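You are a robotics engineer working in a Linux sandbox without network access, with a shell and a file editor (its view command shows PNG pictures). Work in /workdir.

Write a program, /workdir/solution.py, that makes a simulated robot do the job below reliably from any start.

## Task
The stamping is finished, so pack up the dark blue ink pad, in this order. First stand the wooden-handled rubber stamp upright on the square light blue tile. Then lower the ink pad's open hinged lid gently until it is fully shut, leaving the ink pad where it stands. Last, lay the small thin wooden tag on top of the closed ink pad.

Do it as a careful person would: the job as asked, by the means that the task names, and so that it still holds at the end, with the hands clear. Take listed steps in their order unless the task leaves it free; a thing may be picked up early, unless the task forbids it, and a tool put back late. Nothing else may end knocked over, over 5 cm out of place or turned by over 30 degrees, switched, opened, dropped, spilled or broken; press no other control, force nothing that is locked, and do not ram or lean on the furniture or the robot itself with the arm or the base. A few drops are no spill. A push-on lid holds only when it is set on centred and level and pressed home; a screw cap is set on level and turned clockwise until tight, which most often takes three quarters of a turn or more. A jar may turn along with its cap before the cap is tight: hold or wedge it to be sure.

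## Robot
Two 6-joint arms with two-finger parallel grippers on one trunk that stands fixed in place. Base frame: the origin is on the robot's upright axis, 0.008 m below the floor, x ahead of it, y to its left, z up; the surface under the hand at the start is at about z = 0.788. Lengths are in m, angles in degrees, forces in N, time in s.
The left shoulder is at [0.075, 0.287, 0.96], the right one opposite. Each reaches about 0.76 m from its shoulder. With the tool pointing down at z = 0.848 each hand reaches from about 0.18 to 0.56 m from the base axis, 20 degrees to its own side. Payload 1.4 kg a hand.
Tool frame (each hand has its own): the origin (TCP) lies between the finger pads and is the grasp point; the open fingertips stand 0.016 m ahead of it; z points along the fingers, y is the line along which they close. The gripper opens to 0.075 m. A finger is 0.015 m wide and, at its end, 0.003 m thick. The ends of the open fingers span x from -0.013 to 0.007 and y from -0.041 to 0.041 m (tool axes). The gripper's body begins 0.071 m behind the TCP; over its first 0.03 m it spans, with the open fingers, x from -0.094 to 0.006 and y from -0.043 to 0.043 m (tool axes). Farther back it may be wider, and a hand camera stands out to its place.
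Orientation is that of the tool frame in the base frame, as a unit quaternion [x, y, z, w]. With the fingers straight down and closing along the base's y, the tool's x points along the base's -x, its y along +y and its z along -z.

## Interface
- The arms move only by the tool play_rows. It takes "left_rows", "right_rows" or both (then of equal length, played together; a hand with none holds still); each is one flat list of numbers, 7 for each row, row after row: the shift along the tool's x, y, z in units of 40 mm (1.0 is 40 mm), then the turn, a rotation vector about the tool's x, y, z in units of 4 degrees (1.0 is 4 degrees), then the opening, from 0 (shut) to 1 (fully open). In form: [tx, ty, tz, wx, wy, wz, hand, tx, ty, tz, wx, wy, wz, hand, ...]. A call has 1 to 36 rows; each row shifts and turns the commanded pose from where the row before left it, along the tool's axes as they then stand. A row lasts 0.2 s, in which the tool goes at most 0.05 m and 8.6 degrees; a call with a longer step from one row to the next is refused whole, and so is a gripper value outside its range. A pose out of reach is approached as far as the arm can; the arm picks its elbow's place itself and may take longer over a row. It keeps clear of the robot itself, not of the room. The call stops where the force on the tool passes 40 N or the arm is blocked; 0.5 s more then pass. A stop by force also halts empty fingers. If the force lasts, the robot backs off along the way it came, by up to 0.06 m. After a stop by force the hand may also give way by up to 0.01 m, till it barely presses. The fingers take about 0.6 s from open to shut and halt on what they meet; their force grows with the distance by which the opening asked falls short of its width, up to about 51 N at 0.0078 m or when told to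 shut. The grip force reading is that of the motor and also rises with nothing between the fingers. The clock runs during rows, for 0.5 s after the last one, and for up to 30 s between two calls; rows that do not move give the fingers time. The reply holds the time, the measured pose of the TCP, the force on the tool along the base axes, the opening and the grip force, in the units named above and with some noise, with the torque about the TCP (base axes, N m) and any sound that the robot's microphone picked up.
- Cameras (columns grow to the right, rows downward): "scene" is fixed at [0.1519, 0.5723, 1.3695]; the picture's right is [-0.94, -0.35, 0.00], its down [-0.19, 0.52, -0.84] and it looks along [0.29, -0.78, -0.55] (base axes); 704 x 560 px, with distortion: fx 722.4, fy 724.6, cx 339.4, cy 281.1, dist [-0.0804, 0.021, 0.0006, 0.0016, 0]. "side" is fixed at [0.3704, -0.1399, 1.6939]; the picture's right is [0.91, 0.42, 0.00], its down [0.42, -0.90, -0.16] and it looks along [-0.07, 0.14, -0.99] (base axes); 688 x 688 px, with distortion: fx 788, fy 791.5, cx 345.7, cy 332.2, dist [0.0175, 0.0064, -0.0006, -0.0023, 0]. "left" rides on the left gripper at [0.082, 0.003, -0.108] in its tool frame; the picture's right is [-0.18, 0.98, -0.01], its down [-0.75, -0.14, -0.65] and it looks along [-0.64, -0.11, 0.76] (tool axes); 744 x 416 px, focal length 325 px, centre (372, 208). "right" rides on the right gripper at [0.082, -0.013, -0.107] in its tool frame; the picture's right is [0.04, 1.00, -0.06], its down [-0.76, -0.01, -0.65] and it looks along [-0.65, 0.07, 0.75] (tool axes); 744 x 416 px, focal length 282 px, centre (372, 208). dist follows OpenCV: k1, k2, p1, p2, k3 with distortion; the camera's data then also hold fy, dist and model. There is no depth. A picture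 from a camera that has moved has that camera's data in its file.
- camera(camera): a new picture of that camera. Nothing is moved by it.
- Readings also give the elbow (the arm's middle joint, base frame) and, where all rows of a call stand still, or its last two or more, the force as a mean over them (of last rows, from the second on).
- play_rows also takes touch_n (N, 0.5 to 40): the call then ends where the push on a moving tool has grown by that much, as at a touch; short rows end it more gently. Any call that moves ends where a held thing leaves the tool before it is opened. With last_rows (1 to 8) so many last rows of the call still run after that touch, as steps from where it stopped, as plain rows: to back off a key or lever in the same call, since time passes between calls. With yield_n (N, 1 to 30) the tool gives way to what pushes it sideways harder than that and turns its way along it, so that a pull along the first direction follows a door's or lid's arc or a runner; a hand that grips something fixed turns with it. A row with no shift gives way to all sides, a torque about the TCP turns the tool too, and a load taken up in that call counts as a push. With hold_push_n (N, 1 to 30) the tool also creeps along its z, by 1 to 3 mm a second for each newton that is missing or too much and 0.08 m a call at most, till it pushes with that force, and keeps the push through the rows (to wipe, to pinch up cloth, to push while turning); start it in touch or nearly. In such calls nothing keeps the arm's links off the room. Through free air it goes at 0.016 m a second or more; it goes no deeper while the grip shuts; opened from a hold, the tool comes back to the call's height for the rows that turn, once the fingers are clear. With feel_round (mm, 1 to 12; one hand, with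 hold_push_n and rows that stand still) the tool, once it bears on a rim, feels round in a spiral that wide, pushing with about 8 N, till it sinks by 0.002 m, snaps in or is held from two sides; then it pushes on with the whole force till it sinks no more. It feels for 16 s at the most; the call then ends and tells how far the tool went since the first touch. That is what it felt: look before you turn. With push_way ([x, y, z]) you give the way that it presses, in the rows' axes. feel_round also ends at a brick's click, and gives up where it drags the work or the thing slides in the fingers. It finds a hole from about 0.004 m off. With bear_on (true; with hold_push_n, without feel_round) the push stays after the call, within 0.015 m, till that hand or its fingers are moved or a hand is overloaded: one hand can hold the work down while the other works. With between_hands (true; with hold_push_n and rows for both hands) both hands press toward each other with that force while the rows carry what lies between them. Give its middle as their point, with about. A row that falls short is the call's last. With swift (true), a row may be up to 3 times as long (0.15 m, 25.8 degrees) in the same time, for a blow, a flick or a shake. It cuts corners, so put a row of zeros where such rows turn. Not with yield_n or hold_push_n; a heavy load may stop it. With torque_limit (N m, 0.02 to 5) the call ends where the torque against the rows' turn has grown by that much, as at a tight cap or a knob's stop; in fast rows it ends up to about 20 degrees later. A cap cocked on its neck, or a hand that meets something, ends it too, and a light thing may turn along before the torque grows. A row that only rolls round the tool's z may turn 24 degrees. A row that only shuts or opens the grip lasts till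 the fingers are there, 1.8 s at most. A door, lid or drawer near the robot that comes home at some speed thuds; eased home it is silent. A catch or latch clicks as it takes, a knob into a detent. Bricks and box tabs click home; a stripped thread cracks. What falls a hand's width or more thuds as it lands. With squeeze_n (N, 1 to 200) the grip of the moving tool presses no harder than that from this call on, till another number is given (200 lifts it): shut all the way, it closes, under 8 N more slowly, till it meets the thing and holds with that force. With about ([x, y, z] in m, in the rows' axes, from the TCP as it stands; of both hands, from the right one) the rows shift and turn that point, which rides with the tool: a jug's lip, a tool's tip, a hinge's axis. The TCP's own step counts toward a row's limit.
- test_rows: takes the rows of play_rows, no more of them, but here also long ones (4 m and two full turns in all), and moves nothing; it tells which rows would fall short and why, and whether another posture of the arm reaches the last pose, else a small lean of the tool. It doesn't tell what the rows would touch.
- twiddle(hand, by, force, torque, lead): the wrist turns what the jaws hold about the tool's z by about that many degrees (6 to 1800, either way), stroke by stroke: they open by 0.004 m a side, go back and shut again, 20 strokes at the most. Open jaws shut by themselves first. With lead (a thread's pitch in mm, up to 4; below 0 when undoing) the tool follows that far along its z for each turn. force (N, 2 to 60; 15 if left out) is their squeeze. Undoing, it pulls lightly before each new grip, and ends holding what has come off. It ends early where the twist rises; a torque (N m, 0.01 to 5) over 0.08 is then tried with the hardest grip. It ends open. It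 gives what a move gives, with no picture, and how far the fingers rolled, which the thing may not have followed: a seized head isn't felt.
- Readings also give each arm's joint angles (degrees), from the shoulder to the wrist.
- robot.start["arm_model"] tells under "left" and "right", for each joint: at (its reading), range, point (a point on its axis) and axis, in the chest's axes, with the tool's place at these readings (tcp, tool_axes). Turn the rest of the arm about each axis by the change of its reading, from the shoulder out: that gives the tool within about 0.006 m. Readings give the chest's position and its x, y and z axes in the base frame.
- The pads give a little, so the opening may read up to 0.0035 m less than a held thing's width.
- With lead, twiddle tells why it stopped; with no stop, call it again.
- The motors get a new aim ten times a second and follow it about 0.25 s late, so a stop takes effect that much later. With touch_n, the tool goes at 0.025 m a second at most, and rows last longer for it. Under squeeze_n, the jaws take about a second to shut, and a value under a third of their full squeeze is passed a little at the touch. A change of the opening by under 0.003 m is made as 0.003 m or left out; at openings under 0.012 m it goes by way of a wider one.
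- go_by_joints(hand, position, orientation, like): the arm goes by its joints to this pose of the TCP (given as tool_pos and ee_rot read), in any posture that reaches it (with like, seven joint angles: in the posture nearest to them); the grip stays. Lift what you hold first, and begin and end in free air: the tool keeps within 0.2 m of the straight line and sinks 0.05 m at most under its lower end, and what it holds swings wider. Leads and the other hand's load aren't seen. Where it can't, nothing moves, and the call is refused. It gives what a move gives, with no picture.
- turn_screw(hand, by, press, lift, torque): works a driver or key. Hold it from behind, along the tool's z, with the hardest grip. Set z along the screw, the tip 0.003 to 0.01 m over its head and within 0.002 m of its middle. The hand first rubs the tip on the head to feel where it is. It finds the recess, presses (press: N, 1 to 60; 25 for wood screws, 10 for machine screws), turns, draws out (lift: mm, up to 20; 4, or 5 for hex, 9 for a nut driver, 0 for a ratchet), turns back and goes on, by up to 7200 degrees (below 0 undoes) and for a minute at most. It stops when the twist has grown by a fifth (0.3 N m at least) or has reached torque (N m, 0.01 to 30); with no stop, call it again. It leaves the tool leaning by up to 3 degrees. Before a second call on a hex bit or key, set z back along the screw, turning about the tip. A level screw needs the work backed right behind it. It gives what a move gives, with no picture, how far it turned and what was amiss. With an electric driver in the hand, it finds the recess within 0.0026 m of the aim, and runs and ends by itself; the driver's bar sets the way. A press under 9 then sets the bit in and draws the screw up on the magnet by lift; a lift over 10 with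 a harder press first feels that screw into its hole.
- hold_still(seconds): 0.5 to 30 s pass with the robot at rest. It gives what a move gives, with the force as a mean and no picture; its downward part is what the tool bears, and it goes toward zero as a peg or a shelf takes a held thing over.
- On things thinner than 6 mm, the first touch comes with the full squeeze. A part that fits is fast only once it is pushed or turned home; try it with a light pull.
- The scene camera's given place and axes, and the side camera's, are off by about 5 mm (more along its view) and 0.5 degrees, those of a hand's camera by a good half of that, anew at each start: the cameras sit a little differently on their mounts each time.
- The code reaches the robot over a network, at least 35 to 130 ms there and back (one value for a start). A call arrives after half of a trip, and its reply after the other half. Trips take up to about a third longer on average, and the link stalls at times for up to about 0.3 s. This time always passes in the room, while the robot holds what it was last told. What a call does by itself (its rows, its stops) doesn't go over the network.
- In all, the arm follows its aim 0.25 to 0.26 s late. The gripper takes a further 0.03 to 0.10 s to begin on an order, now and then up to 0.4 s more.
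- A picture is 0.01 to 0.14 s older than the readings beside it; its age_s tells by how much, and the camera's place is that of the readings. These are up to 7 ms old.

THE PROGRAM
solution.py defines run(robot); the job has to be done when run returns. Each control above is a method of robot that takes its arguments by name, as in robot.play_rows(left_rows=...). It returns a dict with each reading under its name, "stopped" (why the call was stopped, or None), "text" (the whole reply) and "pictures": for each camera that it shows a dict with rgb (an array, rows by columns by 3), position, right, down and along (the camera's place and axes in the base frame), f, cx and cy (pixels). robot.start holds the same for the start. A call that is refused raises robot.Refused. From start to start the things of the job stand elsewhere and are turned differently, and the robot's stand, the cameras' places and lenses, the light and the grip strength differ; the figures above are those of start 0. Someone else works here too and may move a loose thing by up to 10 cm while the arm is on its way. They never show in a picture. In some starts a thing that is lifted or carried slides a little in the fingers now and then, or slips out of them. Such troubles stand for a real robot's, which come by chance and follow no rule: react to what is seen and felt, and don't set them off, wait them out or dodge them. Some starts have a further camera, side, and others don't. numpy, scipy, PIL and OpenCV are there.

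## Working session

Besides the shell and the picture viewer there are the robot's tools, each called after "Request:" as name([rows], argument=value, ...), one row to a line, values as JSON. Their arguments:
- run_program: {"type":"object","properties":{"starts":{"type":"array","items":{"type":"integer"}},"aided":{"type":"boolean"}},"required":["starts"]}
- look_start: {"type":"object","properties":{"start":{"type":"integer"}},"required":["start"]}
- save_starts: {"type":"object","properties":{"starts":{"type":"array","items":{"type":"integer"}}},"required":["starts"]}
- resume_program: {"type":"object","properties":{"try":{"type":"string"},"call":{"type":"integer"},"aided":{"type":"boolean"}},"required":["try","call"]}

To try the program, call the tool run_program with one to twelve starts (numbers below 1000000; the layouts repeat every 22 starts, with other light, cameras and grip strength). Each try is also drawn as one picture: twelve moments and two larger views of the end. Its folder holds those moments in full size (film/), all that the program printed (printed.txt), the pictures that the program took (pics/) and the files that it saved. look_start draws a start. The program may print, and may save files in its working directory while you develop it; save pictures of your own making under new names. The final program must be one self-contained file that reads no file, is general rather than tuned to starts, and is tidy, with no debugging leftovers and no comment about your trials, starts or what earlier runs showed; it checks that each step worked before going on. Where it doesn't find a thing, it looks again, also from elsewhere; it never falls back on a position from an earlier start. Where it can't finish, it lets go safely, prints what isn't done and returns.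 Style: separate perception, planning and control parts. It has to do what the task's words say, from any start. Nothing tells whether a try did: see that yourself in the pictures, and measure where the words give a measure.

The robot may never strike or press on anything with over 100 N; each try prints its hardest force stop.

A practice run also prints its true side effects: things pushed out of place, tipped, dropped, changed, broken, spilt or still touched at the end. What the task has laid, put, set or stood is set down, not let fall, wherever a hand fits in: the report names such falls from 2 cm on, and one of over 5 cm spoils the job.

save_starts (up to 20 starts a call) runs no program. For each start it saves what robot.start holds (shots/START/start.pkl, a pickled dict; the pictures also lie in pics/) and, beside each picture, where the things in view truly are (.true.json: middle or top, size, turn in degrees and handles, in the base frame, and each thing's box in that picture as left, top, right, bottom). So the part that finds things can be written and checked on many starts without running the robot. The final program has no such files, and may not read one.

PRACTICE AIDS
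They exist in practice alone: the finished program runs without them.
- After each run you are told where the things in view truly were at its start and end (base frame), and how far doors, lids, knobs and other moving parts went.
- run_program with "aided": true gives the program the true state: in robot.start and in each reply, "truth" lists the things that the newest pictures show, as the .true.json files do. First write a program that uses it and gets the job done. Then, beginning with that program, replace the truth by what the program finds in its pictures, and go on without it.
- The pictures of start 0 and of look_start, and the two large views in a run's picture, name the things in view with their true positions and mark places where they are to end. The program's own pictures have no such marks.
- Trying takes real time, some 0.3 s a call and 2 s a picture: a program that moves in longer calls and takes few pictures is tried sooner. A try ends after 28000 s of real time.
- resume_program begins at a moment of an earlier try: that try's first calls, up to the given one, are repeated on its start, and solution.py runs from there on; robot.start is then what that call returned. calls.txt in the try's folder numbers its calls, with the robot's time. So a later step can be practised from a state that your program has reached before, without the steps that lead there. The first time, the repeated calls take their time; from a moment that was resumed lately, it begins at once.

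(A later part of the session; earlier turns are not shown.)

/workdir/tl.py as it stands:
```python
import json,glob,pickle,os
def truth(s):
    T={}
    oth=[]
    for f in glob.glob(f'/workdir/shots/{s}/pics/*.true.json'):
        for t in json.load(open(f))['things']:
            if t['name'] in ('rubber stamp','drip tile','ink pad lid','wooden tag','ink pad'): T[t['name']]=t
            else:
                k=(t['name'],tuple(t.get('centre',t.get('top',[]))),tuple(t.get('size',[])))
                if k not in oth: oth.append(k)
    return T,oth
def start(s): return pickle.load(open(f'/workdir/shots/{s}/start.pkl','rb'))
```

```bash
cd /workdir; mkdir -p v; python3 -c "
from tl import *
import cv2, numpy as np
for cam in ['scene','side','left','right']:
  for g in range(2):
    ims=[]
    for s in range(g*11,g*11+12):
        d=start(s)
        im=d['pictures'][cam]['rgb'][:,:,::-1].copy()
        im=cv2.resize(im,(500,400 if cam=='scene' else 500 if cam=='side' else 280),interpolation=cv2.INTER_AREA)
        cv2.putText(im,str(s),(5,25),0,0.9,(0,255,255),2)
        ims.append(im)
    cv2.imwrite(f'v/m_{cam}{g}.png',np.vstack([np.hstack(ims[i*4:i*4+4]) for i in range(3)]))
for s in range(40):
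    d=start(s)
    print(s,[(k,v['rgb'].shape[:2],v['position'],v['f']) for k,v in d['pictures'].items()])
"
```

```text
0 [('scene', (560, 704), array([0.1519, 0.5723, 1.3695]), 722.4), ('right', (416, 744), array([ 0.1714, -0.1121,  1.1342]), 281.5), ('left', (416, 744), array([0.1747, 0.093 , 1.1338]), 325.3), ('side', (688, 688), array([ 0.3704, -0.1399,  1.6939]), 788.0)]
1 [('scene', (560, 704), array([ 0.8509, -0.2022,  1.4783]), 694.2), ('right', (416, 744), array([ 0.2147, -0.1643,  1.1283]), 344.0), ('left', (416, 744), array([0.176 , 0.097 , 1.1247]), 338.3), ('side', (688, 688), array([0.355 , 0.1375, 1.6769]), 737.0)]
2 [('scene', (560, 704), array([ 0.9571, -0.222 ,  1.3371]), 674.9), ('right', (416, 744), array([ 0.2087, -0.1783,  1.1219]), 313.4), ('left', (416, 744), array([0.1758, 0.084 , 1.1211]), 303.4), ('side', (688, 688), array([0.6859, 0.1495, 1.9867]), 966.2)]
3 [('scene', (560, 704), array([0.697 , 0.3977, 1.5182]), 708.2), ('right', (416, 744), array([ 0.2174, -0.1501,  1.1213]), 276.6), ('left', (416, 744), array([0.1713, 0.1102, 1.124 ]), 290.7), ('side', (688, 688), array([ 0.5377, -0.2646,  2.0265]), 919.3)]
4 [('scene', (560, 704), array([ 0.4214, -0.471 ,  1.5803]), 722.4), ('right', (416, 744), array([ 0.1658, -0.1112,  1.1308]), 320.4), ('left', (416, 744), array([0.1794, 0.0725, 1.1242]), 343.8), ('side', (688, 688), array([ 0.6752, -0.0136,  2.0153]), 956.6)]
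5 [('scene', (560, 704), array([0.6844, 0.6195, 1.3852]), 722.4), ('right', (416, 744), array([ 0.2103, -0.1673,  1.1385]), 343.4), ('left', (416, 744), array([0.2174, 0.3126, 1.138 ]), 293.4), ('side', (688, 688), array([0.3364, 0.4488, 2.0324]), 956.6)]
6 [('scene', (560, 704), array([0.954 , 0.3999, 1.3455]), 715.3), ('right', (416, 744), array([ 0.2034, -0.1772,  1.129 ]), 276.5), ('left', (416, 744), array([0.1822, 0.0923, 1.1252]), 309.3), ('side', (688, 688), array([ 0.5332, -0.0952,  1.721 ]), 947.2)]
7 [('scene', (560, 704), array([ 0.7192, -0.4991,  1.4105]), 715.3), ('right', (416, 744), array([ 0.1906, -0.0766,  1.1242]), 292.9), ('left', (416, 744), array([0.1695, 0.1142, 1.1337]), 316.2), ('side', (688, 688), array([0.394 , 0.0775, 1.7377]), 919.3)]
8 [('scene', (560, 704), array([ 1.019 , -0.2003,  1.4465]), 671.6), ('right', (416, 744), array([ 0.1758, -0.096 ,  1.1293]), 314.2), ('left', (416, 744), array([0.2106, 0.1714, 1.1265]), 278.1), ('side', (688, 688), array([ 0.4209, -0.373 ,  1.9864]), 947.2)]
9 [('scene', (560, 704), array([ 0.8885, -0.1928,  1.5107]), 694.3), ('right', (416, 744), array([ 0.192 , -0.1911,  1.1368]), 330.9), ('left', (416, 744), array([0.2194, 0.3035, 1.1375]), 332.0), ('side', (688, 688), array([0.2787, 0.2721, 1.7352]), 928.5)]
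10 [('scene', (560, 704), array([ 0.8461, -0.1817,  1.4712]), 631.1), ('right', (416, 744), array([ 0.2079, -0.1827,  1.1243]), 282.8), ('left', (416, 744), array([0.2132, 0.1515, 1.1233]), 318.5), ('side', (688, 688), array([ 0.1126, -0.1563,  1.6968]), 869.6)]
11 [('scene', (560, 704), array([0.7583, 0.1808, 1.5237]), 615.8), ('right', (416, 744), array([ 0.204 , -0.1695,  1.1321]), 320.8), ('left', (416, 744), array([0.1814, 0.0774, 1.132 ]), 282.8), ('side', (688, 688), array([ 0.6224, -0.2009,  2.0041]), 937.8)]
12 [('scene', (560, 704), array([0.788 , 0.2025, 1.4539]), 667.0), ('right', (416, 744), array([ 0.2008, -0.1764,  1.1261]), 324.7), ('left', (416, 744), array([0.2244, 0.1365, 1.1265]), 338.4), ('side', (688, 688), array([ 0.3063, -0.0985,  1.7072]), 764.5)]
13 [('scene', (560, 704), array([ 0.5697, -0.5747,  1.3689]), 708.2), ('right', (416, 744), array([ 0.2185, -0.1583,  1.13  ]), 314.2), ('left', (416, 744), array([0.1835, 0.0841, 1.1293]), 332.9), ('side', (688, 688), array([0.5652, 0.0968, 1.6532]), 937.8)]
14 [('scene', (560, 704), array([ 0.8515, -0.3209,  1.3588]), 708.2), ('right', (416, 744), array([ 0.2143, -0.1601,  1.1163]), 280.6), ('left', (416, 744), array([0.1714, 0.1085, 1.1159]), 306.2), ('side', (688, 688), array([0.4384, 0.1295, 1.7125]), 875.0)]
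15 [('scene', (560, 704), array([ 0.7269, -0.3279,  1.575 ]), 715.3), ('right', (416, 744), array([ 0.1945, -0.2001,  1.1224]), 334.0), ('left', (416, 744), array([0.1818, 0.0737, 1.1217]), 322.2), ('side', (688, 688), array([ 0.317 , -0.3627,  2.0322]), 975.9)]
16 [('scene', (560, 704), array([0.2281, 0.5253, 1.3581]), 697.5), ('right', (416, 744), array([ 0.2179, -0.1534,  1.1198]), 344.3), ('left', (416, 744), array([0.1869, 0.0704, 1.1165]), 325.2), ('side', (688, 688), array([ 0.6092, -0.1737,  1.9848]), 966.2)]
17 [('scene', (560, 704), array([ 0.9484, -0.4058,  1.4519]), 719.2), ('right', (416, 744), array([ 0.2188, -0.1549,  1.1328]), 333.2), ('left', (416, 744), array([0.1643, 0.1159, 1.131 ]), 344.8), ('side', (688, 688), array([0.4111, 0.2114, 1.6714]), 883.6)]
18 [('scene', (560, 704), array([0.7597, 0.375 , 1.5345]), 662.9), ('right', (416, 744), array([ 0.1716, -0.1011,  1.1346]), 328.7), ('left', (416, 744), array([0.1666, 0.1114, 1.1338]), 304.9), ('side', (688, 688), array([0.2553, 0.093 , 1.7027]), 900.9)]
19 [('scene', (560, 704), array([ 1.0257, -0.3185,  1.4547]), 663.4), ('right', (416, 744), array([ 0.2019, -0.1808,  1.1298]), 338.2), ('left', (416, 744), array([0.1736, 0.0943, 1.1334]), 281.5), ('side', (688, 688), array([0.5738, 0.0903, 1.7273]), 966.2)]
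20 [('scene', (560, 704), array([ 0.98  , -0.119 ,  1.3403]), 675.5), ('right', (416, 744), array([ 0.1768, -0.1032,  1.1253]), 308.8), ('left', (416, 744), array([0.1644, 0.1079, 1.1205]), 332.4), ('side', (688, 688), array([0.4272, 0.071 , 1.681 ]), 909.6)]
21 [('scene', (560, 704), array([0.5671, 0.4016, 1.4738]), 701.2), ('right', (416, 744), array([ 0.2063, -0.1682,  1.1245]), 316.1), ('left', (416, 744), array([0.1745, 0.0827, 1.1216]), 349.8), ('side', (688, 688), array([ 0.3928, -0.1283,  1.6989]), 947.2)]
22 [('scene', (560, 704), array([0.6828, 0.2303, 1.5531]), 744.3), ('right', (416, 744), array([ 0.1614, -0.1079,  1.137 ]), 338.6), ('left', (416, 744), array([0.2114, 0.1619, 1.1316]), 339.8), ('side', (688, 688), array([ 0.1487, -0.0341,  1.6924]), 753.0)]
23 [('scene', (560, 704), array([0.8365, 0.304 , 1.3365]), 722.4), ('right', (416, 744), array([ 0.2205, -0.2539,  1.1257]), 324.0), ('left', (416, 744), array([0.1833, 0.0555, 1.1287]), 338.4), ('side', (688, 688), array([0.3553, 0.237 , 2.0037]), 956.6)]
24 [('scene', (560, 704), array([0.7926, 0.365 , 1.3997]), 729.7), ('right', (416, 744), array([ 0.2039, -0.1753,  1.1226]), 320.7), ('left', (416, 744), array([0.1828, 0.0746, 1.1211]), 307.7), ('side', (688, 688), array([0.3147, 0.1139, 2.0488]), 956.6)]
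25 [('scene', (560, 704), array([ 0.9255, -0.5989,  1.3787]), 673.0), ('right', (416, 744), array([ 0.177 , -0.4677,  1.1252]), 319.6), ('left', (416, 744), array([0.1742, 0.1113, 1.1196]), 294.5), ('side', (688, 688), array([ 0.3456, -0.25  ,  1.8027]), 947.2)]
26 [('scene', (560, 704), array([ 0.8566, -0.424 ,  1.3452]), 673.7), ('right', (416, 744), array([ 0.2056, -0.1799,  1.1259]), 321.9), ('left', (416, 744), array([0.1726, 0.0978, 1.1271]), 350.8), ('side', (688, 688), array([0.3969, 0.1217, 1.6999]), 956.5)]
27 [('scene', (560, 704), array([0.8454, 0.1392, 1.4879]), 721.4), ('right', (416, 744), array([ 0.2111, -0.1714,  1.1386]), 347.7), ('left', (416, 744), array([0.1805, 0.0858, 1.1344]), 326.6), ('side', (688, 688), array([0.3637, 0.1739, 2.0357]), 928.5)]
28 [('scene', (560, 704), array([0.1734, 0.4804, 1.4262]), 659.8), ('right', (416, 744), array([ 0.2173, -0.1638,  1.1261]), 335.8), ('left', (416, 744), array([0.1786, 0.0915, 1.1297]), 301.5), ('side', (688, 688), array([ 0.6312, -0.2955,  1.6634]), 927.6)]
29 [('scene', (560, 704), array([ 0.7443, -0.2767,  1.5975]), 708.2), ('right', (416, 744), array([ 0.1807, -0.0854,  1.131 ]), 288.5), ('left', (416, 744), array([0.2137, 0.1668, 1.1315]), 308.4), ('side', (688, 688), array([0.2402, 0.0931, 2.0506]), 937.8)]
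30 [('scene', (560, 704), array([ 0.9111, -0.0957,  1.5711]), 695.0), ('right', (416, 744), array([ 0.1797, -0.0907,  1.1266]), 337.7), ('left', (416, 744), array([0.2404, 0.239 , 1.1263]), 321.1), ('side', (688, 688), array([ 0.4652, -0.2233,  2.0327]), 937.8)]
31 [('scene', (560, 704), array([ 0.8913, -0.3084,  1.4032]), 705.3), ('right', (416, 744), array([ 0.2315, -0.2426,  1.1362]), 295.2), ('left', (416, 744), array([0.1792, 0.0911, 1.1329]), 339.0), ('side', (688, 688), array([0.5027, 0.0901, 2.0536]), 956.6)]
32 [('scene', (560, 704), array([0.7961, 0.2191, 1.5163]), 690.4), ('right', (416, 744), array([ 0.2092, -0.1679,  1.1314]), 285.2), ('left', (416, 744), array([0.1729, 0.1124, 1.1237]), 321.9), ('side', (688, 688), array([ 0.121 , -0.16  ,  1.6979]), 882.3)]
33 [('scene', (560, 704), array([ 0.7393, -0.4065,  1.4032]), 708.2), ('right', (416, 744), array([ 0.2122, -0.1569,  1.1332]), 281.7), ('left', (416, 744), array([0.1757, 0.0941, 1.1311]), 335.7), ('side', (688, 688), array([ 0.4012, -0.016 ,  1.7169]), 917.0)]
34 [('scene', (560, 704), array([ 0.721 , -0.2048,  1.5235]), 722.4), ('right', (416, 744), array([ 0.2041, -0.1683,  1.1253]), 316.3), ('left', (416, 744), array([0.2117, 0.156 , 1.1221]), 330.7), ('side', (688, 688), array([ 0.1195, -0.013 ,  1.6994]), 715.3)]
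35 [('scene', (560, 704), array([ 0.4959, -0.6023,  1.3884]), 701.2), ('right', (416, 744), array([ 0.202 , -0.1911,  1.1276]), 313.7), ('left', (416, 744), array([0.1703, 0.1164, 1.1263]), 346.3), ('side', (688, 688), array([ 0.1702, -0.0592,  1.6899]), 874.6)]
36 [('scene', (560, 704), array([0.6878, 0.4474, 1.5175]), 701.2), ('right', (416, 744), array([ 0.1722, -0.1024,  1.1169]), 303.9), ('left', (416, 744), array([0.2179, 0.1602, 1.1171]), 310.7), ('side', (688, 688), array([0.2919, 0.1899, 2.0768]), 966.2)]
37 [('scene', (560, 704), array([ 0.8507, -0.0722,  1.5235]), 672.9), ('right', (416, 744), array([ 0.2343, -0.2385,  1.1235]), 336.5), ('left', (416, 744), array([0.1802, 0.0807, 1.1244]), 325.5), ('side', (688, 688), array([ 0.4758, -0.4977,  1.984 ]), 928.5)]
38 [('scene', (560, 704), array([ 0.0932, -0.9688,  1.4819]), 708.2), ('right', (416, 744), array([ 0.1948, -0.1968,  1.1217]), 318.4), ('left', (416, 744), array([0.1855, 0.0568, 1.1209]), 302.4), ('side', (688, 688), array([0.3586, 0.0332, 1.6724]), 919.3)]
39 [('scene', (560, 704), array([ 0.4446, -0.6564,  1.4145]), 715.3), ('right', (416, 744), array([ 0.2109, -0.153 ,  1.1321]), 330.4), ('left', (416, 744), array([0.1733, 0.0964, 1.1284]), 338.7), ('side', (688, 688), array([0.257 , 0.1032, 1.6649]), 919.3)]
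```

View /workdir/v/m_scene0.png

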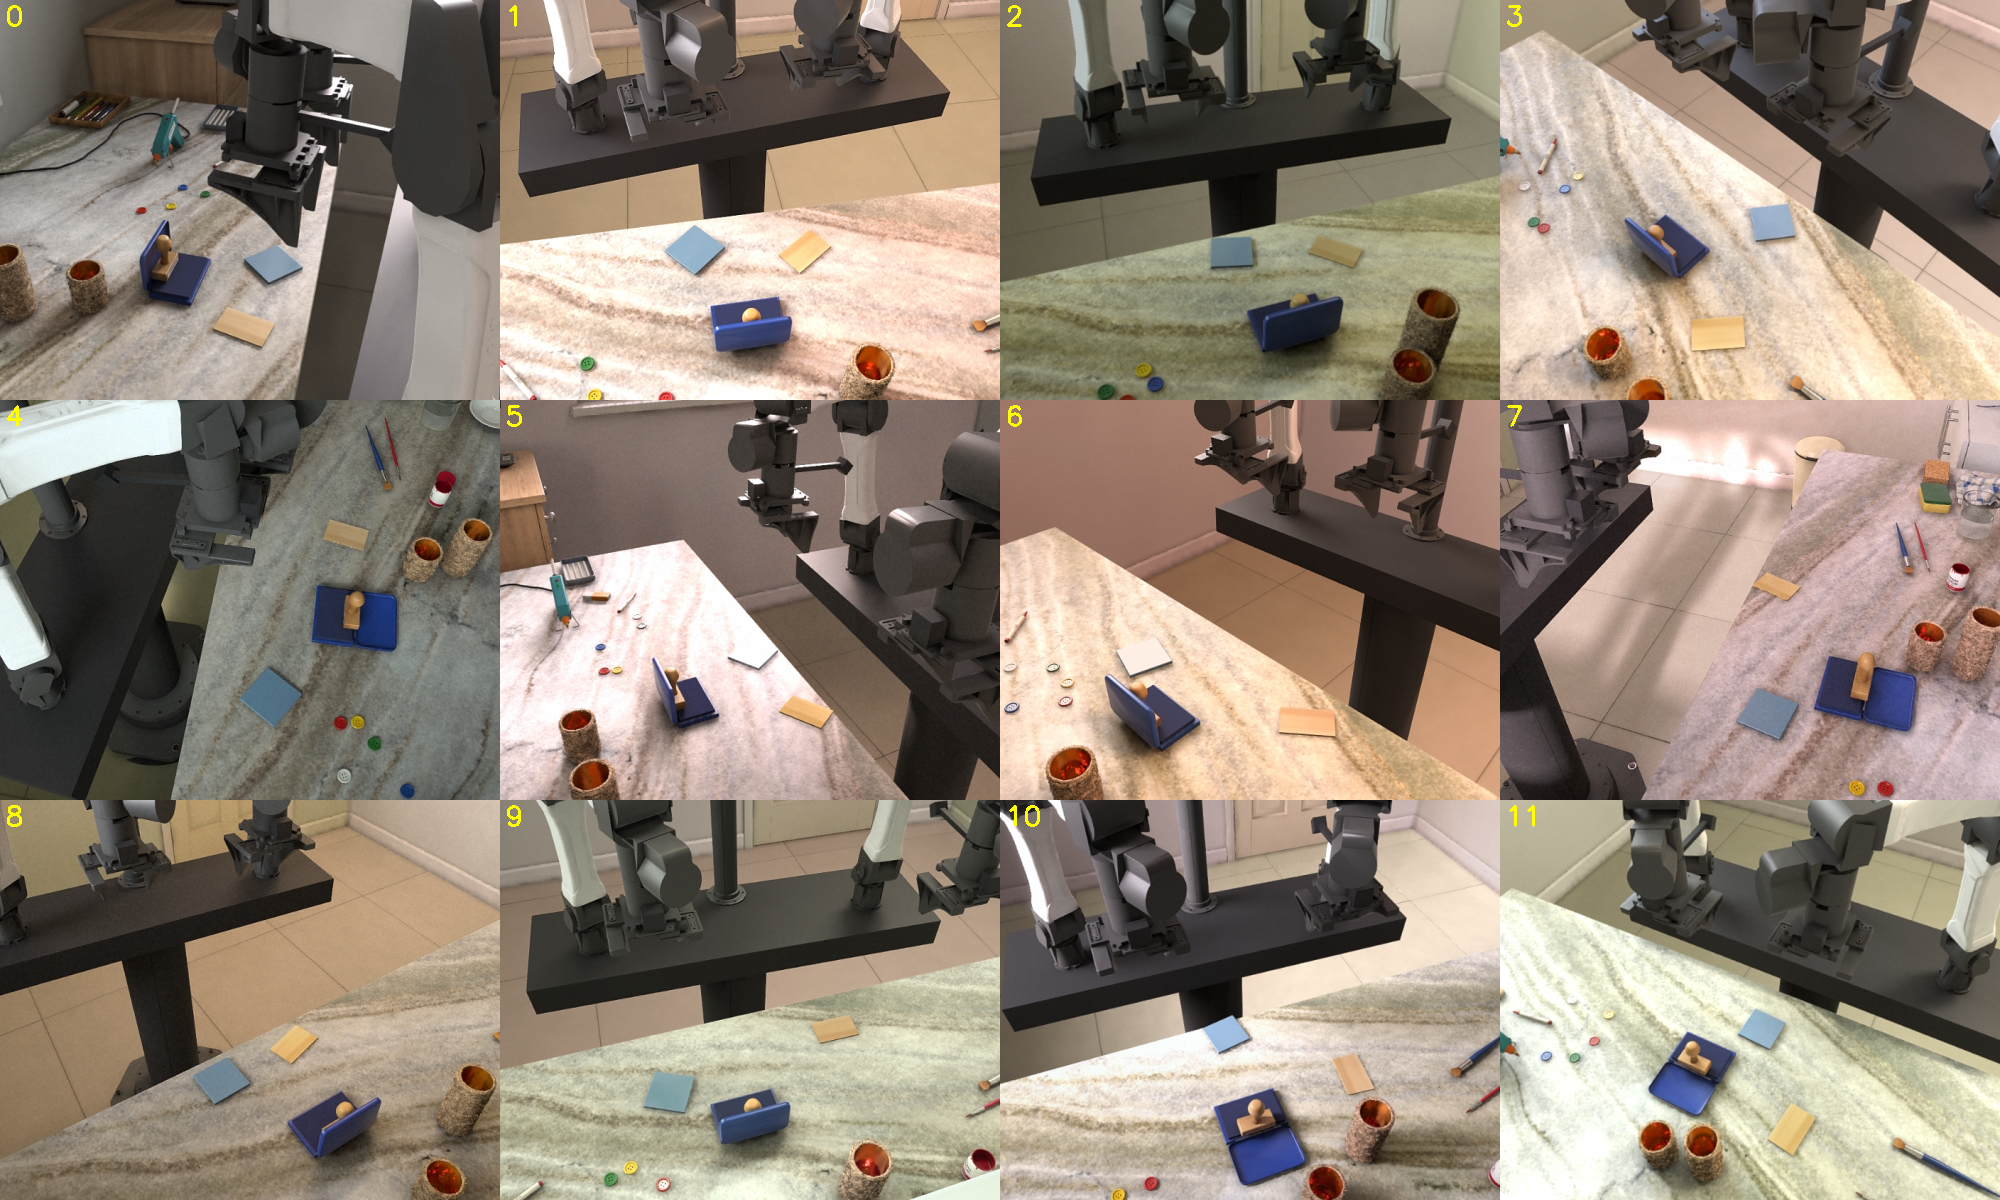

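View /workdir/v/m_scene1.png

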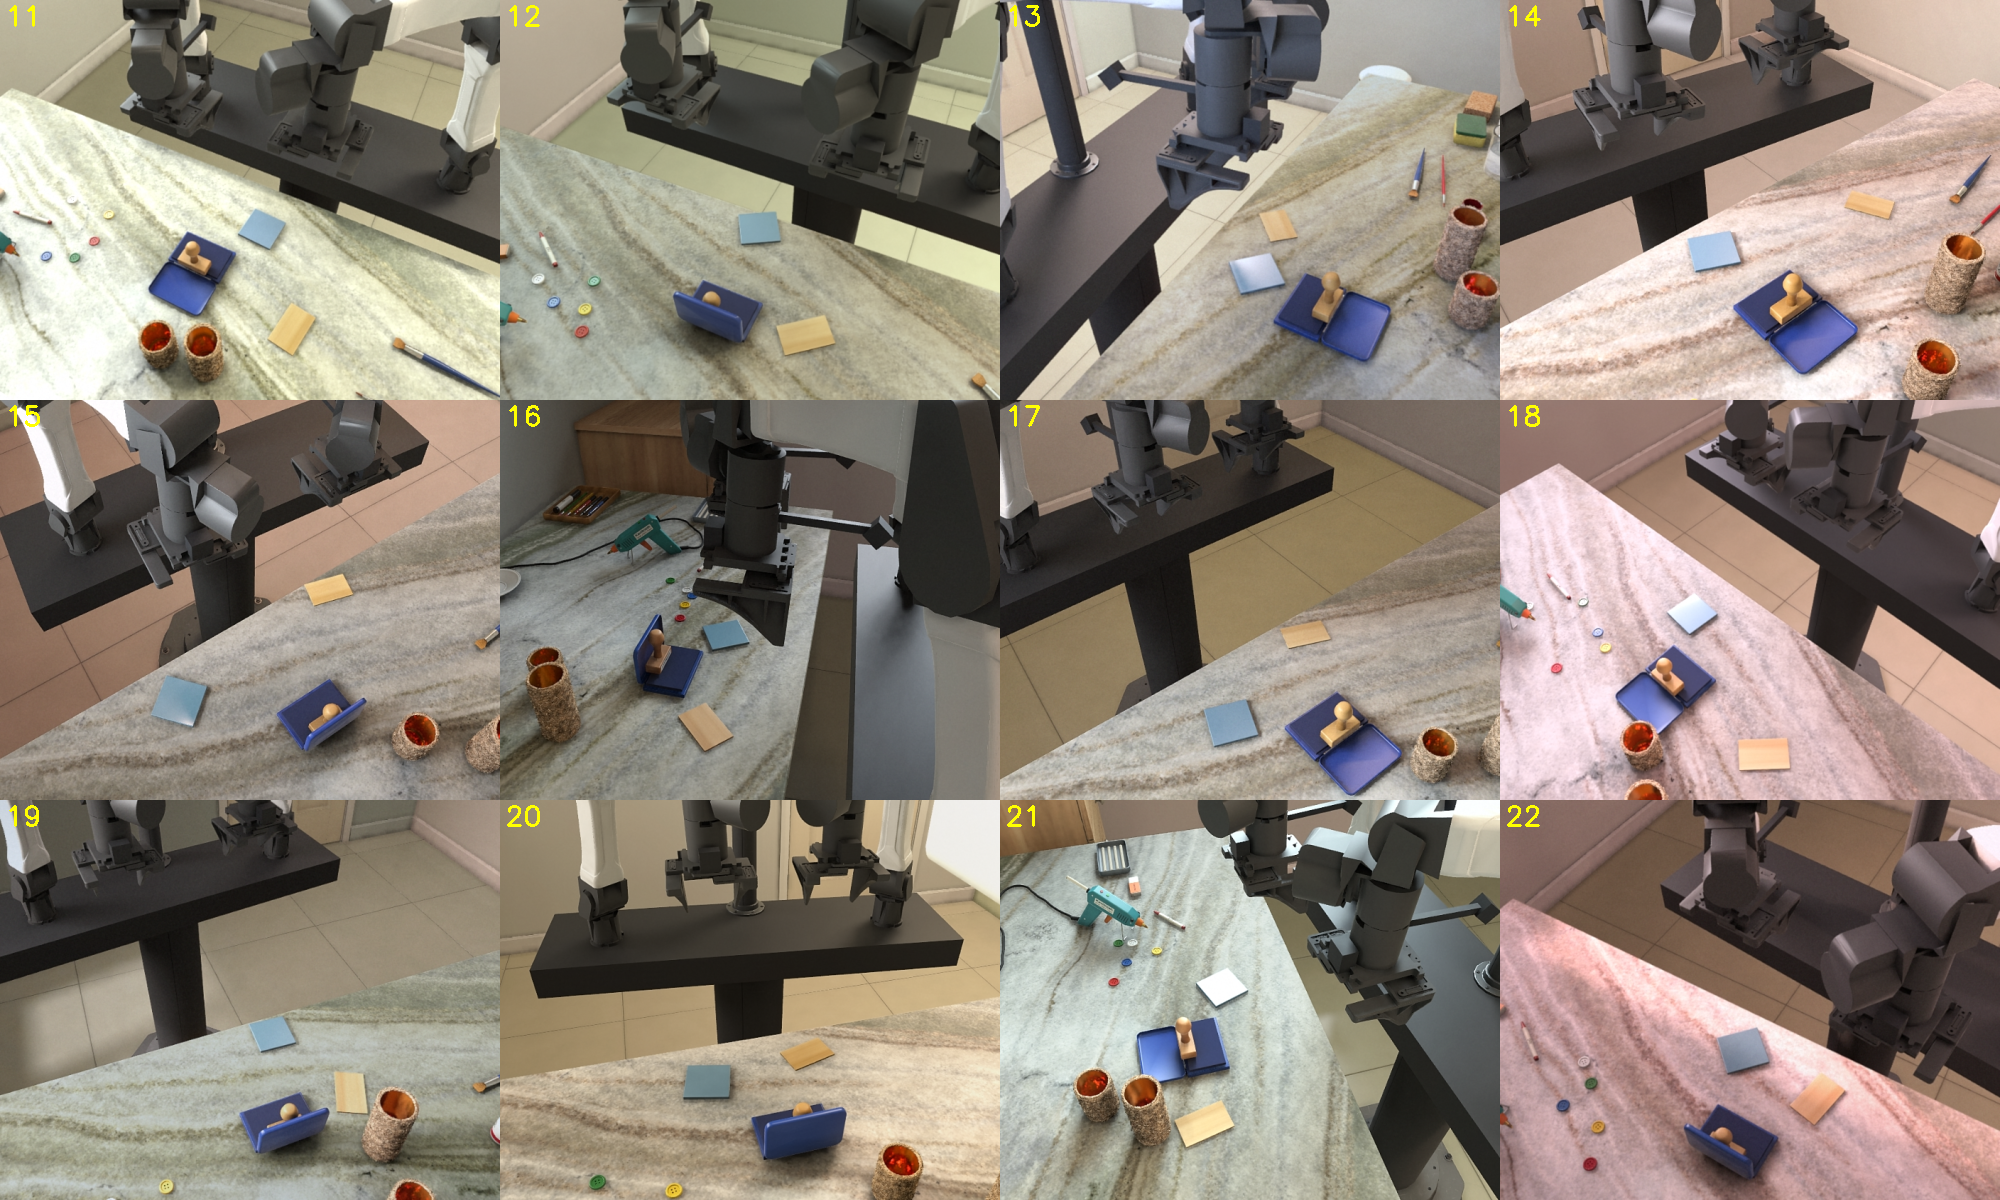

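```bash
cd /workdir; python3 -c "
from tl import *
import cv2, numpy as np
ims=[]
for s,cam in [(0,'scene'),(4,'scene'),(7,'scene'),(13,'scene'),(14,'scene'),(16,'scene'),(21,'scene'),(5,'scene'),(35,'scene'),(39,'scene'),(13,'side'),(20,'scene')]:
    d=start(s); p=d['pictures'][cam]
    T,_=truth(s); c=np.array(T['ink pad lid']['pivot'])+[0,0,.02]-p['position']
    u=int(p['f']*(c@p['right'])/(c@p['along'])+p['cx']); v=int(p['f']*(c@p['down'])/(c@p['along'])+p['cy'])
    im=np.pad(p['rgb'][:,:,::-1],((100,100),(100,100),(0,0)))[v:v+200,u:u+200]
    ims.append(cv2.resize(im,(480,480),interpolation=cv2.INTER_CUBIC))
cv2.imwrite('v/a.png',np.vstack([np.hstack(ims[i*4:i*4+4]) for i in range(3)]))
for s in range(22):
    T,o=truth(s)
    if not T: continue
    c=np.array(T['ink pad']['centre'])
    print(s,T['ink pad lid']['now'],[(n[:12],tuple(np.round(np.array(p)-c,3)[:2].tolist()),z) for n,p,z in o if np.hypot(*(np.array(p)-c)[:2])<.22 and n!='button'])
for s in range(22,40):
    T,o=truth(s)
    if T: print(s,T['ink pad lid']['now'],[T[k].get('size') for k in sorted(T)])
"
```

```text
0 90.7 [('short jute-w', (0.11, 0.1), (0.055, 0.055, 0.066))]
1 90.7 [('tall jute-wr', (0.147, 0.118), (0.053, 0.053, 0.111))]
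2 90.7 [('tall jute-wr', (0.108, 0.144), (0.055, 0.055, 0.115))]
3 90.7 []
4 180.0 [('short jute-w', (0.135, 0.136), (0.056, 0.056, 0.067))]
5 90.7 []
6 90.7 []
7 180.0 []
8 90.7 []
9 90.7 []
10 180.0 [('tall jute-wr', (0.111, 0.152), (0.054, 0.054, 0.11)), ('short jute-w', (0.167, 0.053), (0.055, 0.055, 0.07))]
11 180.0 [('tall jute-wr', (0.171, 0.109), (0.054, 0.054, 0.109)), ('short jute-w', (0.187, 0.032), (0.055, 0.055, 0.069))]
13 180.0 []
14 180.0 []
15 90.7 [('short jute-w', (0.116, 0.103), (0.057, 0.057, 0.065))]
16 90.7 [('tall jute-wr', (0.129, 0.155), (0.056, 0.056, 0.108)), ('short jute-w', (0.186, 0.078), (0.054, 0.054, 0.065))]
17 180.0 []
18 180.0 []
19 95.4 []
20 90.7 [('short jute-w', (0.113, 0.105), (0.052, 0.052, 0.066))]
21 180.0 [('tall jute-wr', (0.115, 0.124), (0.055, 0.055, 0.113)), ('short jute-w', (0.183, 0.058), (0.056, 0.056, 0.071))]
22 90.7 [[0.073, 0.073, 0.006], [0.11, 0.071, 0.014], None, [0.058, 0.027, 0.069], [0.08, 0.05, 0.003]]
23 90.7 [[0.075, 0.075, 0.006], [0.11, 0.071, 0.014], None, [0.058, 0.027, 0.069], [0.08, 0.05, 0.003]]
24 90.7 [[0.07, 0.07, 0.006], [0.11, 0.071, 0.014], None, [0.058, 0.027, 0.069], [0.08, 0.05, 0.003]]
25 90.7 [[0.07, 0.07, 0.006], [0.11, 0.071, 0.014], None, [0.058, 0.027, 0.069], [0.08, 0.05, 0.003]]
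26 180.0 [[0.072, 0.072, 0.006], [0.11, 0.071, 0.014], None, [0.058, 0.027, 0.069], [0.08, 0.05, 0.003]]
27 90.7 [[0.074, 0.074, 0.006], [0.11, 0.071, 0.014], None, [0.058, 0.027, 0.069], [0.08, 0.05, 0.003]]
28 90.7 [[0.075, 0.075, 0.006], [0.11, 0.071, 0.014], None, [0.058, 0.027, 0.069], [0.08, 0.05, 0.003]]
29 180.0 [[0.071, 0.071, 0.006], [0.11, 0.071, 0.014], None, [0.058, 0.027, 0.069], [0.08, 0.05, 0.003]]
30 90.7 [[0.071, 0.071, 0.006], [0.11, 0.071, 0.014], None, [0.058, 0.027, 0.069], [0.08, 0.05, 0.003]]
31 90.7 [[0.072, 0.072, 0.006], [0.11, 0.071, 0.014], None, [0.058, 0.027, 0.069], [0.08, 0.05, 0.003]]
32 180.0 [[0.07, 0.07, 0.006], [0.11, 0.071, 0.014], None, [0.058, 0.027, 0.069], [0.08, 0.05, 0.003]]
33 180.0 [[0.072, 0.072, 0.006], [0.11, 0.071, 0.014], None, [0.058, 0.027, 0.069], [0.08, 0.05, 0.003]]
35 180.0 [[0.074, 0.074, 0.006], [0.11, 0.071, 0.014], None, [0.058, 0.027, 0.069], [0.08, 0.05, 0.003]]
36 180.0 [[0.073, 0.073, 0.006], [0.11, 0.071, 0.014], None, [0.058, 0.027, 0.069], [0.08, 0.05, 0.003]]
37 90.7 [[0.074, 0.074, 0.006], [0.11, 0.071, 0.014], None, [0.058, 0.027, 0.069], [0.08, 0.05, 0.003]]
38 90.7 [[0.071, 0.071, 0.006], [0.11, 0.071, 0.014], None, [0.058, 0.027, 0.069], [0.08, 0.05, 0.003]]
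39 180.0 [[0.07, 0.07, 0.006], [0.11, 0.071, 0.014], None, [0.058, 0.027, 0.069], [0.08, 0.05, 0.003]]
```

View /workdir/v/a.png

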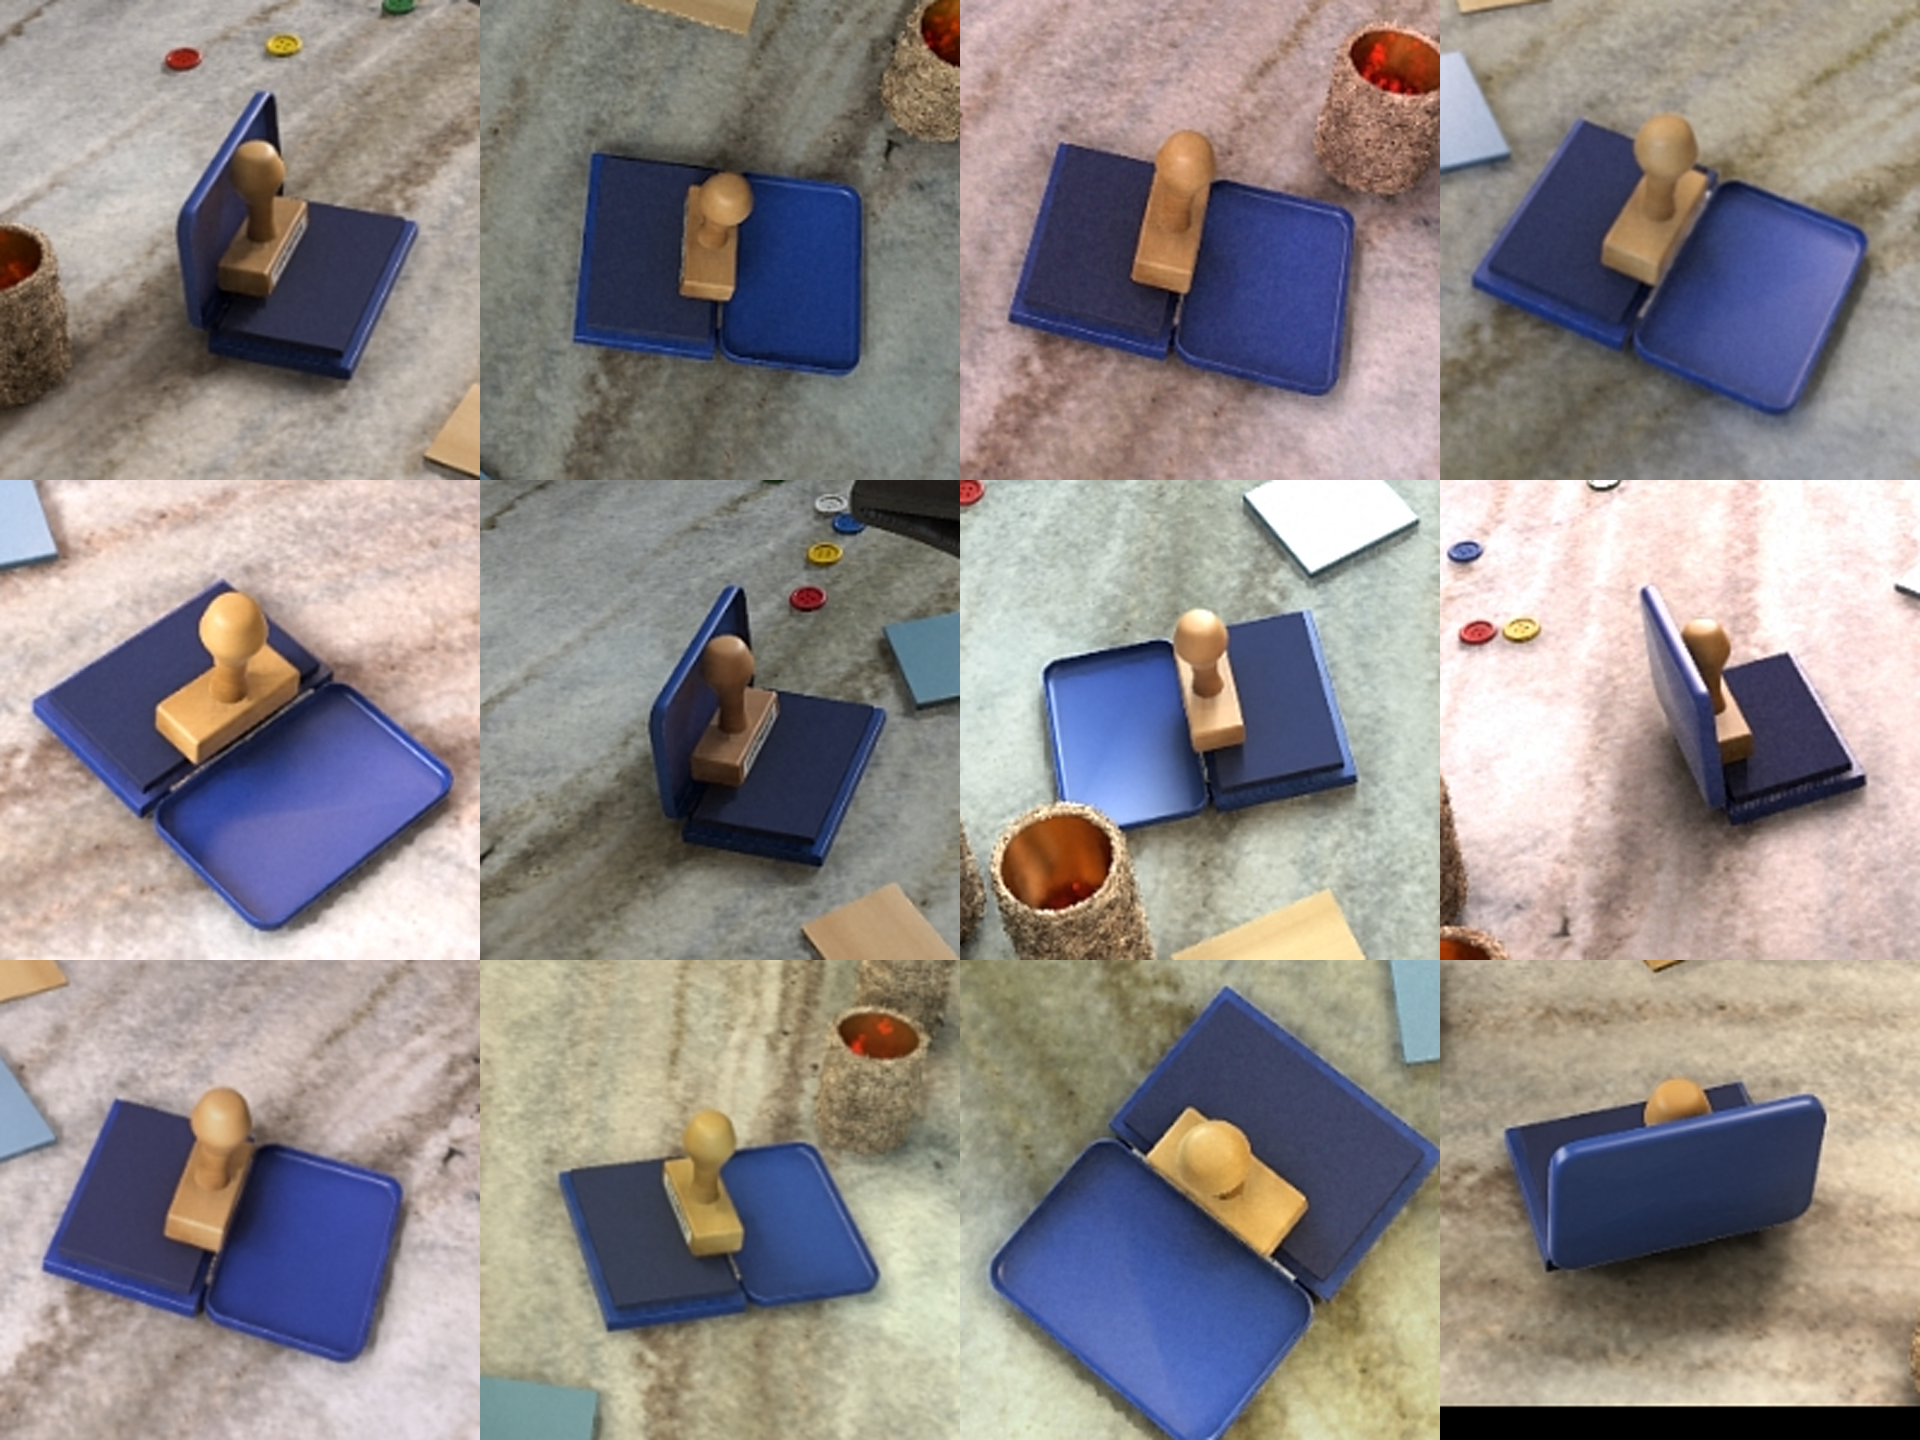

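View /workdir/v/m_right0.png

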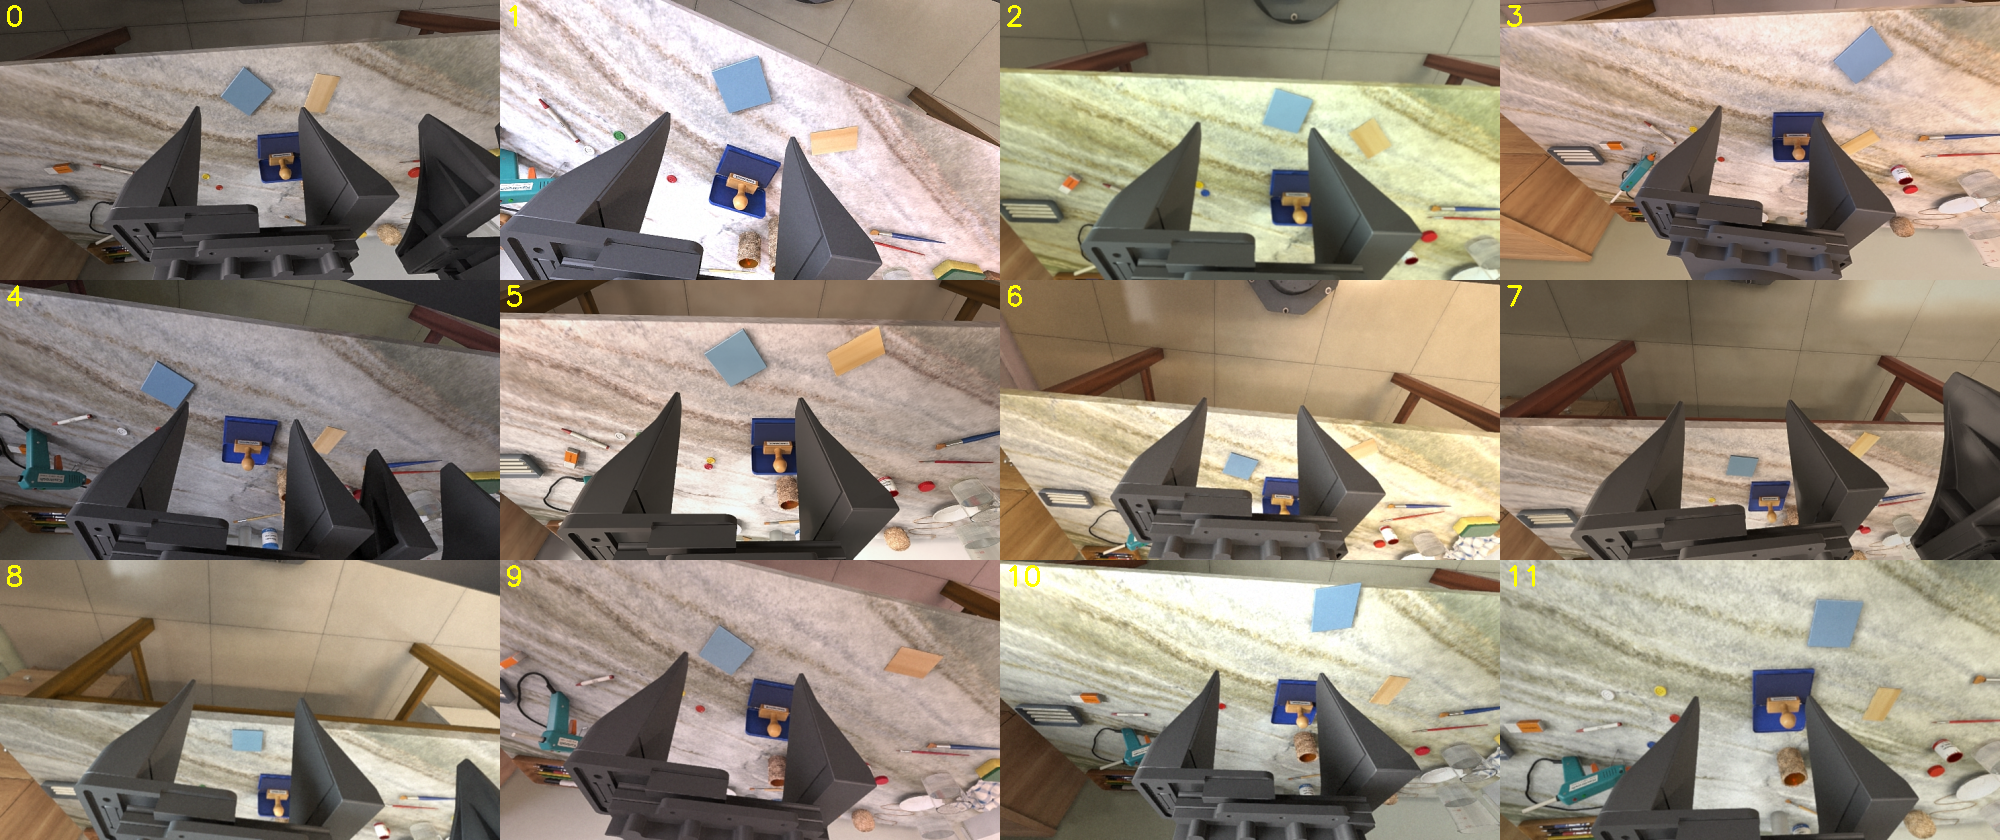

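```bash
cd /workdir; cat > solution.py <<'E'
import numpy as np, pickle, time
from scipy.spatial.transform import Rotation as Rot
DOWN=np.diag([-1.,1,-1])
def ori(yaw,tilt,roll=0):
    return Rot.from_euler('z',yaw,degrees=True).as_matrix()@Rot.from_euler('y',-tilt,degrees=True).as_matrix()@DOWN@Rot.from_euler('z',roll,degrees=True).as_matrix()
class Arm:
    def __init__(s,robot,h):
        s.r=robot;s.h=h;s.last=robot.start;s.p,s.R=s.meas();s.g=1
    def meas(s): return np.array(s.last[s.h+'_tool_pos']),Rot.from_quat(s.last[s.h+'_ee_rot']).as_matrix()
    def go(s,p,R,step=.03,**kw):
        p=np.array(p,float)
        w=Rot.from_matrix(s.R.T@R).as_rotvec()
        n=int(max(1,np.ceil(np.linalg.norm(p-s.p)/step),np.ceil(np.degrees(np.linalg.norm(w))/7)))
        rows=[];Rc=s.R
        for i in range(n):
            rows+=list(Rc.T@(p-s.p)/n/.04)+list(np.degrees(w)/n/4)+[s.g]
            Rc=Rc@Rot.from_rotvec(w/n).as_matrix()
        t=time.time()
        s.last=s.r.play_rows(**{s.h+'_rows':[float(x) for x in rows]},**kw)
        s.p,s.R=p,R
        m,M=s.meas()
        print('cmd',p.round(4),'err',((m-p)*1e3).round(1),np.degrees(Rot.from_matrix(M@R.T).as_rotvec()).round(1),'F',s.last[s.h+'_force'],s.last['stopped'],list(s.last['pictures']),'t',s.last['t'],round(time.time()-t,1))
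def run(robot):
    log=[robot.start]
    def shot(c):
        r=robot.camera(camera=c); log.append(r); return r
    print(robot.start.get('truth'))
    a=Arm(robot,'right')
    a.go(a.p,a.R); a.go(a.p,a.R)
    print(a.last['text'], a.last.keys())
    a.go([.38,-.03,.95],ori(0,0)); print(shot('right')['text'])
    a.go(a.p,a.R); a.go(a.p,a.R)
    for d in [(.002,0,0)]*4+[(-.002,0,0)]*6+[(0,.002,0)]*4+[(0,-.002,0)]*6+[(0,0,.002)]*6+[(0,0,-.002)]*8:
        a.go(a.p+d,a.R)
    a.go([.42,0,.92],ori(7,0)); shot('right')
    a.go([.44,0,.90],ori(7,20)); shot('right'); shot('scene')
    a.go([.44,0,.90],ori(7,45)); shot('right'); shot('scene')
    a.go([.40,-.05,.90],ori(40,10)); shot('right')
    a.go([.38,-.19,.88],ori(20,10)); shot('right')
    a.go([.38,-.19,.83],ori(20,10)); shot('right')
    a.go([.38,-.19,.78],ori(20,10),step=.003,touch_n=3); print(a.last['text']); shot('right')
    a.go(a.p,a.R)
    a.go(a.p+[0,0,.05],a.R)
    a.g=.5; a.go(a.p+[0,0,.05],a.R); shot('right')
    a.g=0; a.go(a.p,a.R); print(a.last['text']);shot('right');shot('scene');shot('side')
    print(robot.test_rows(right_rows=[-10,0,0,0,0,0,0]))
    pickle.dump(log,open('log.pkl','wb'))
E
```

```text
(no output)
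```

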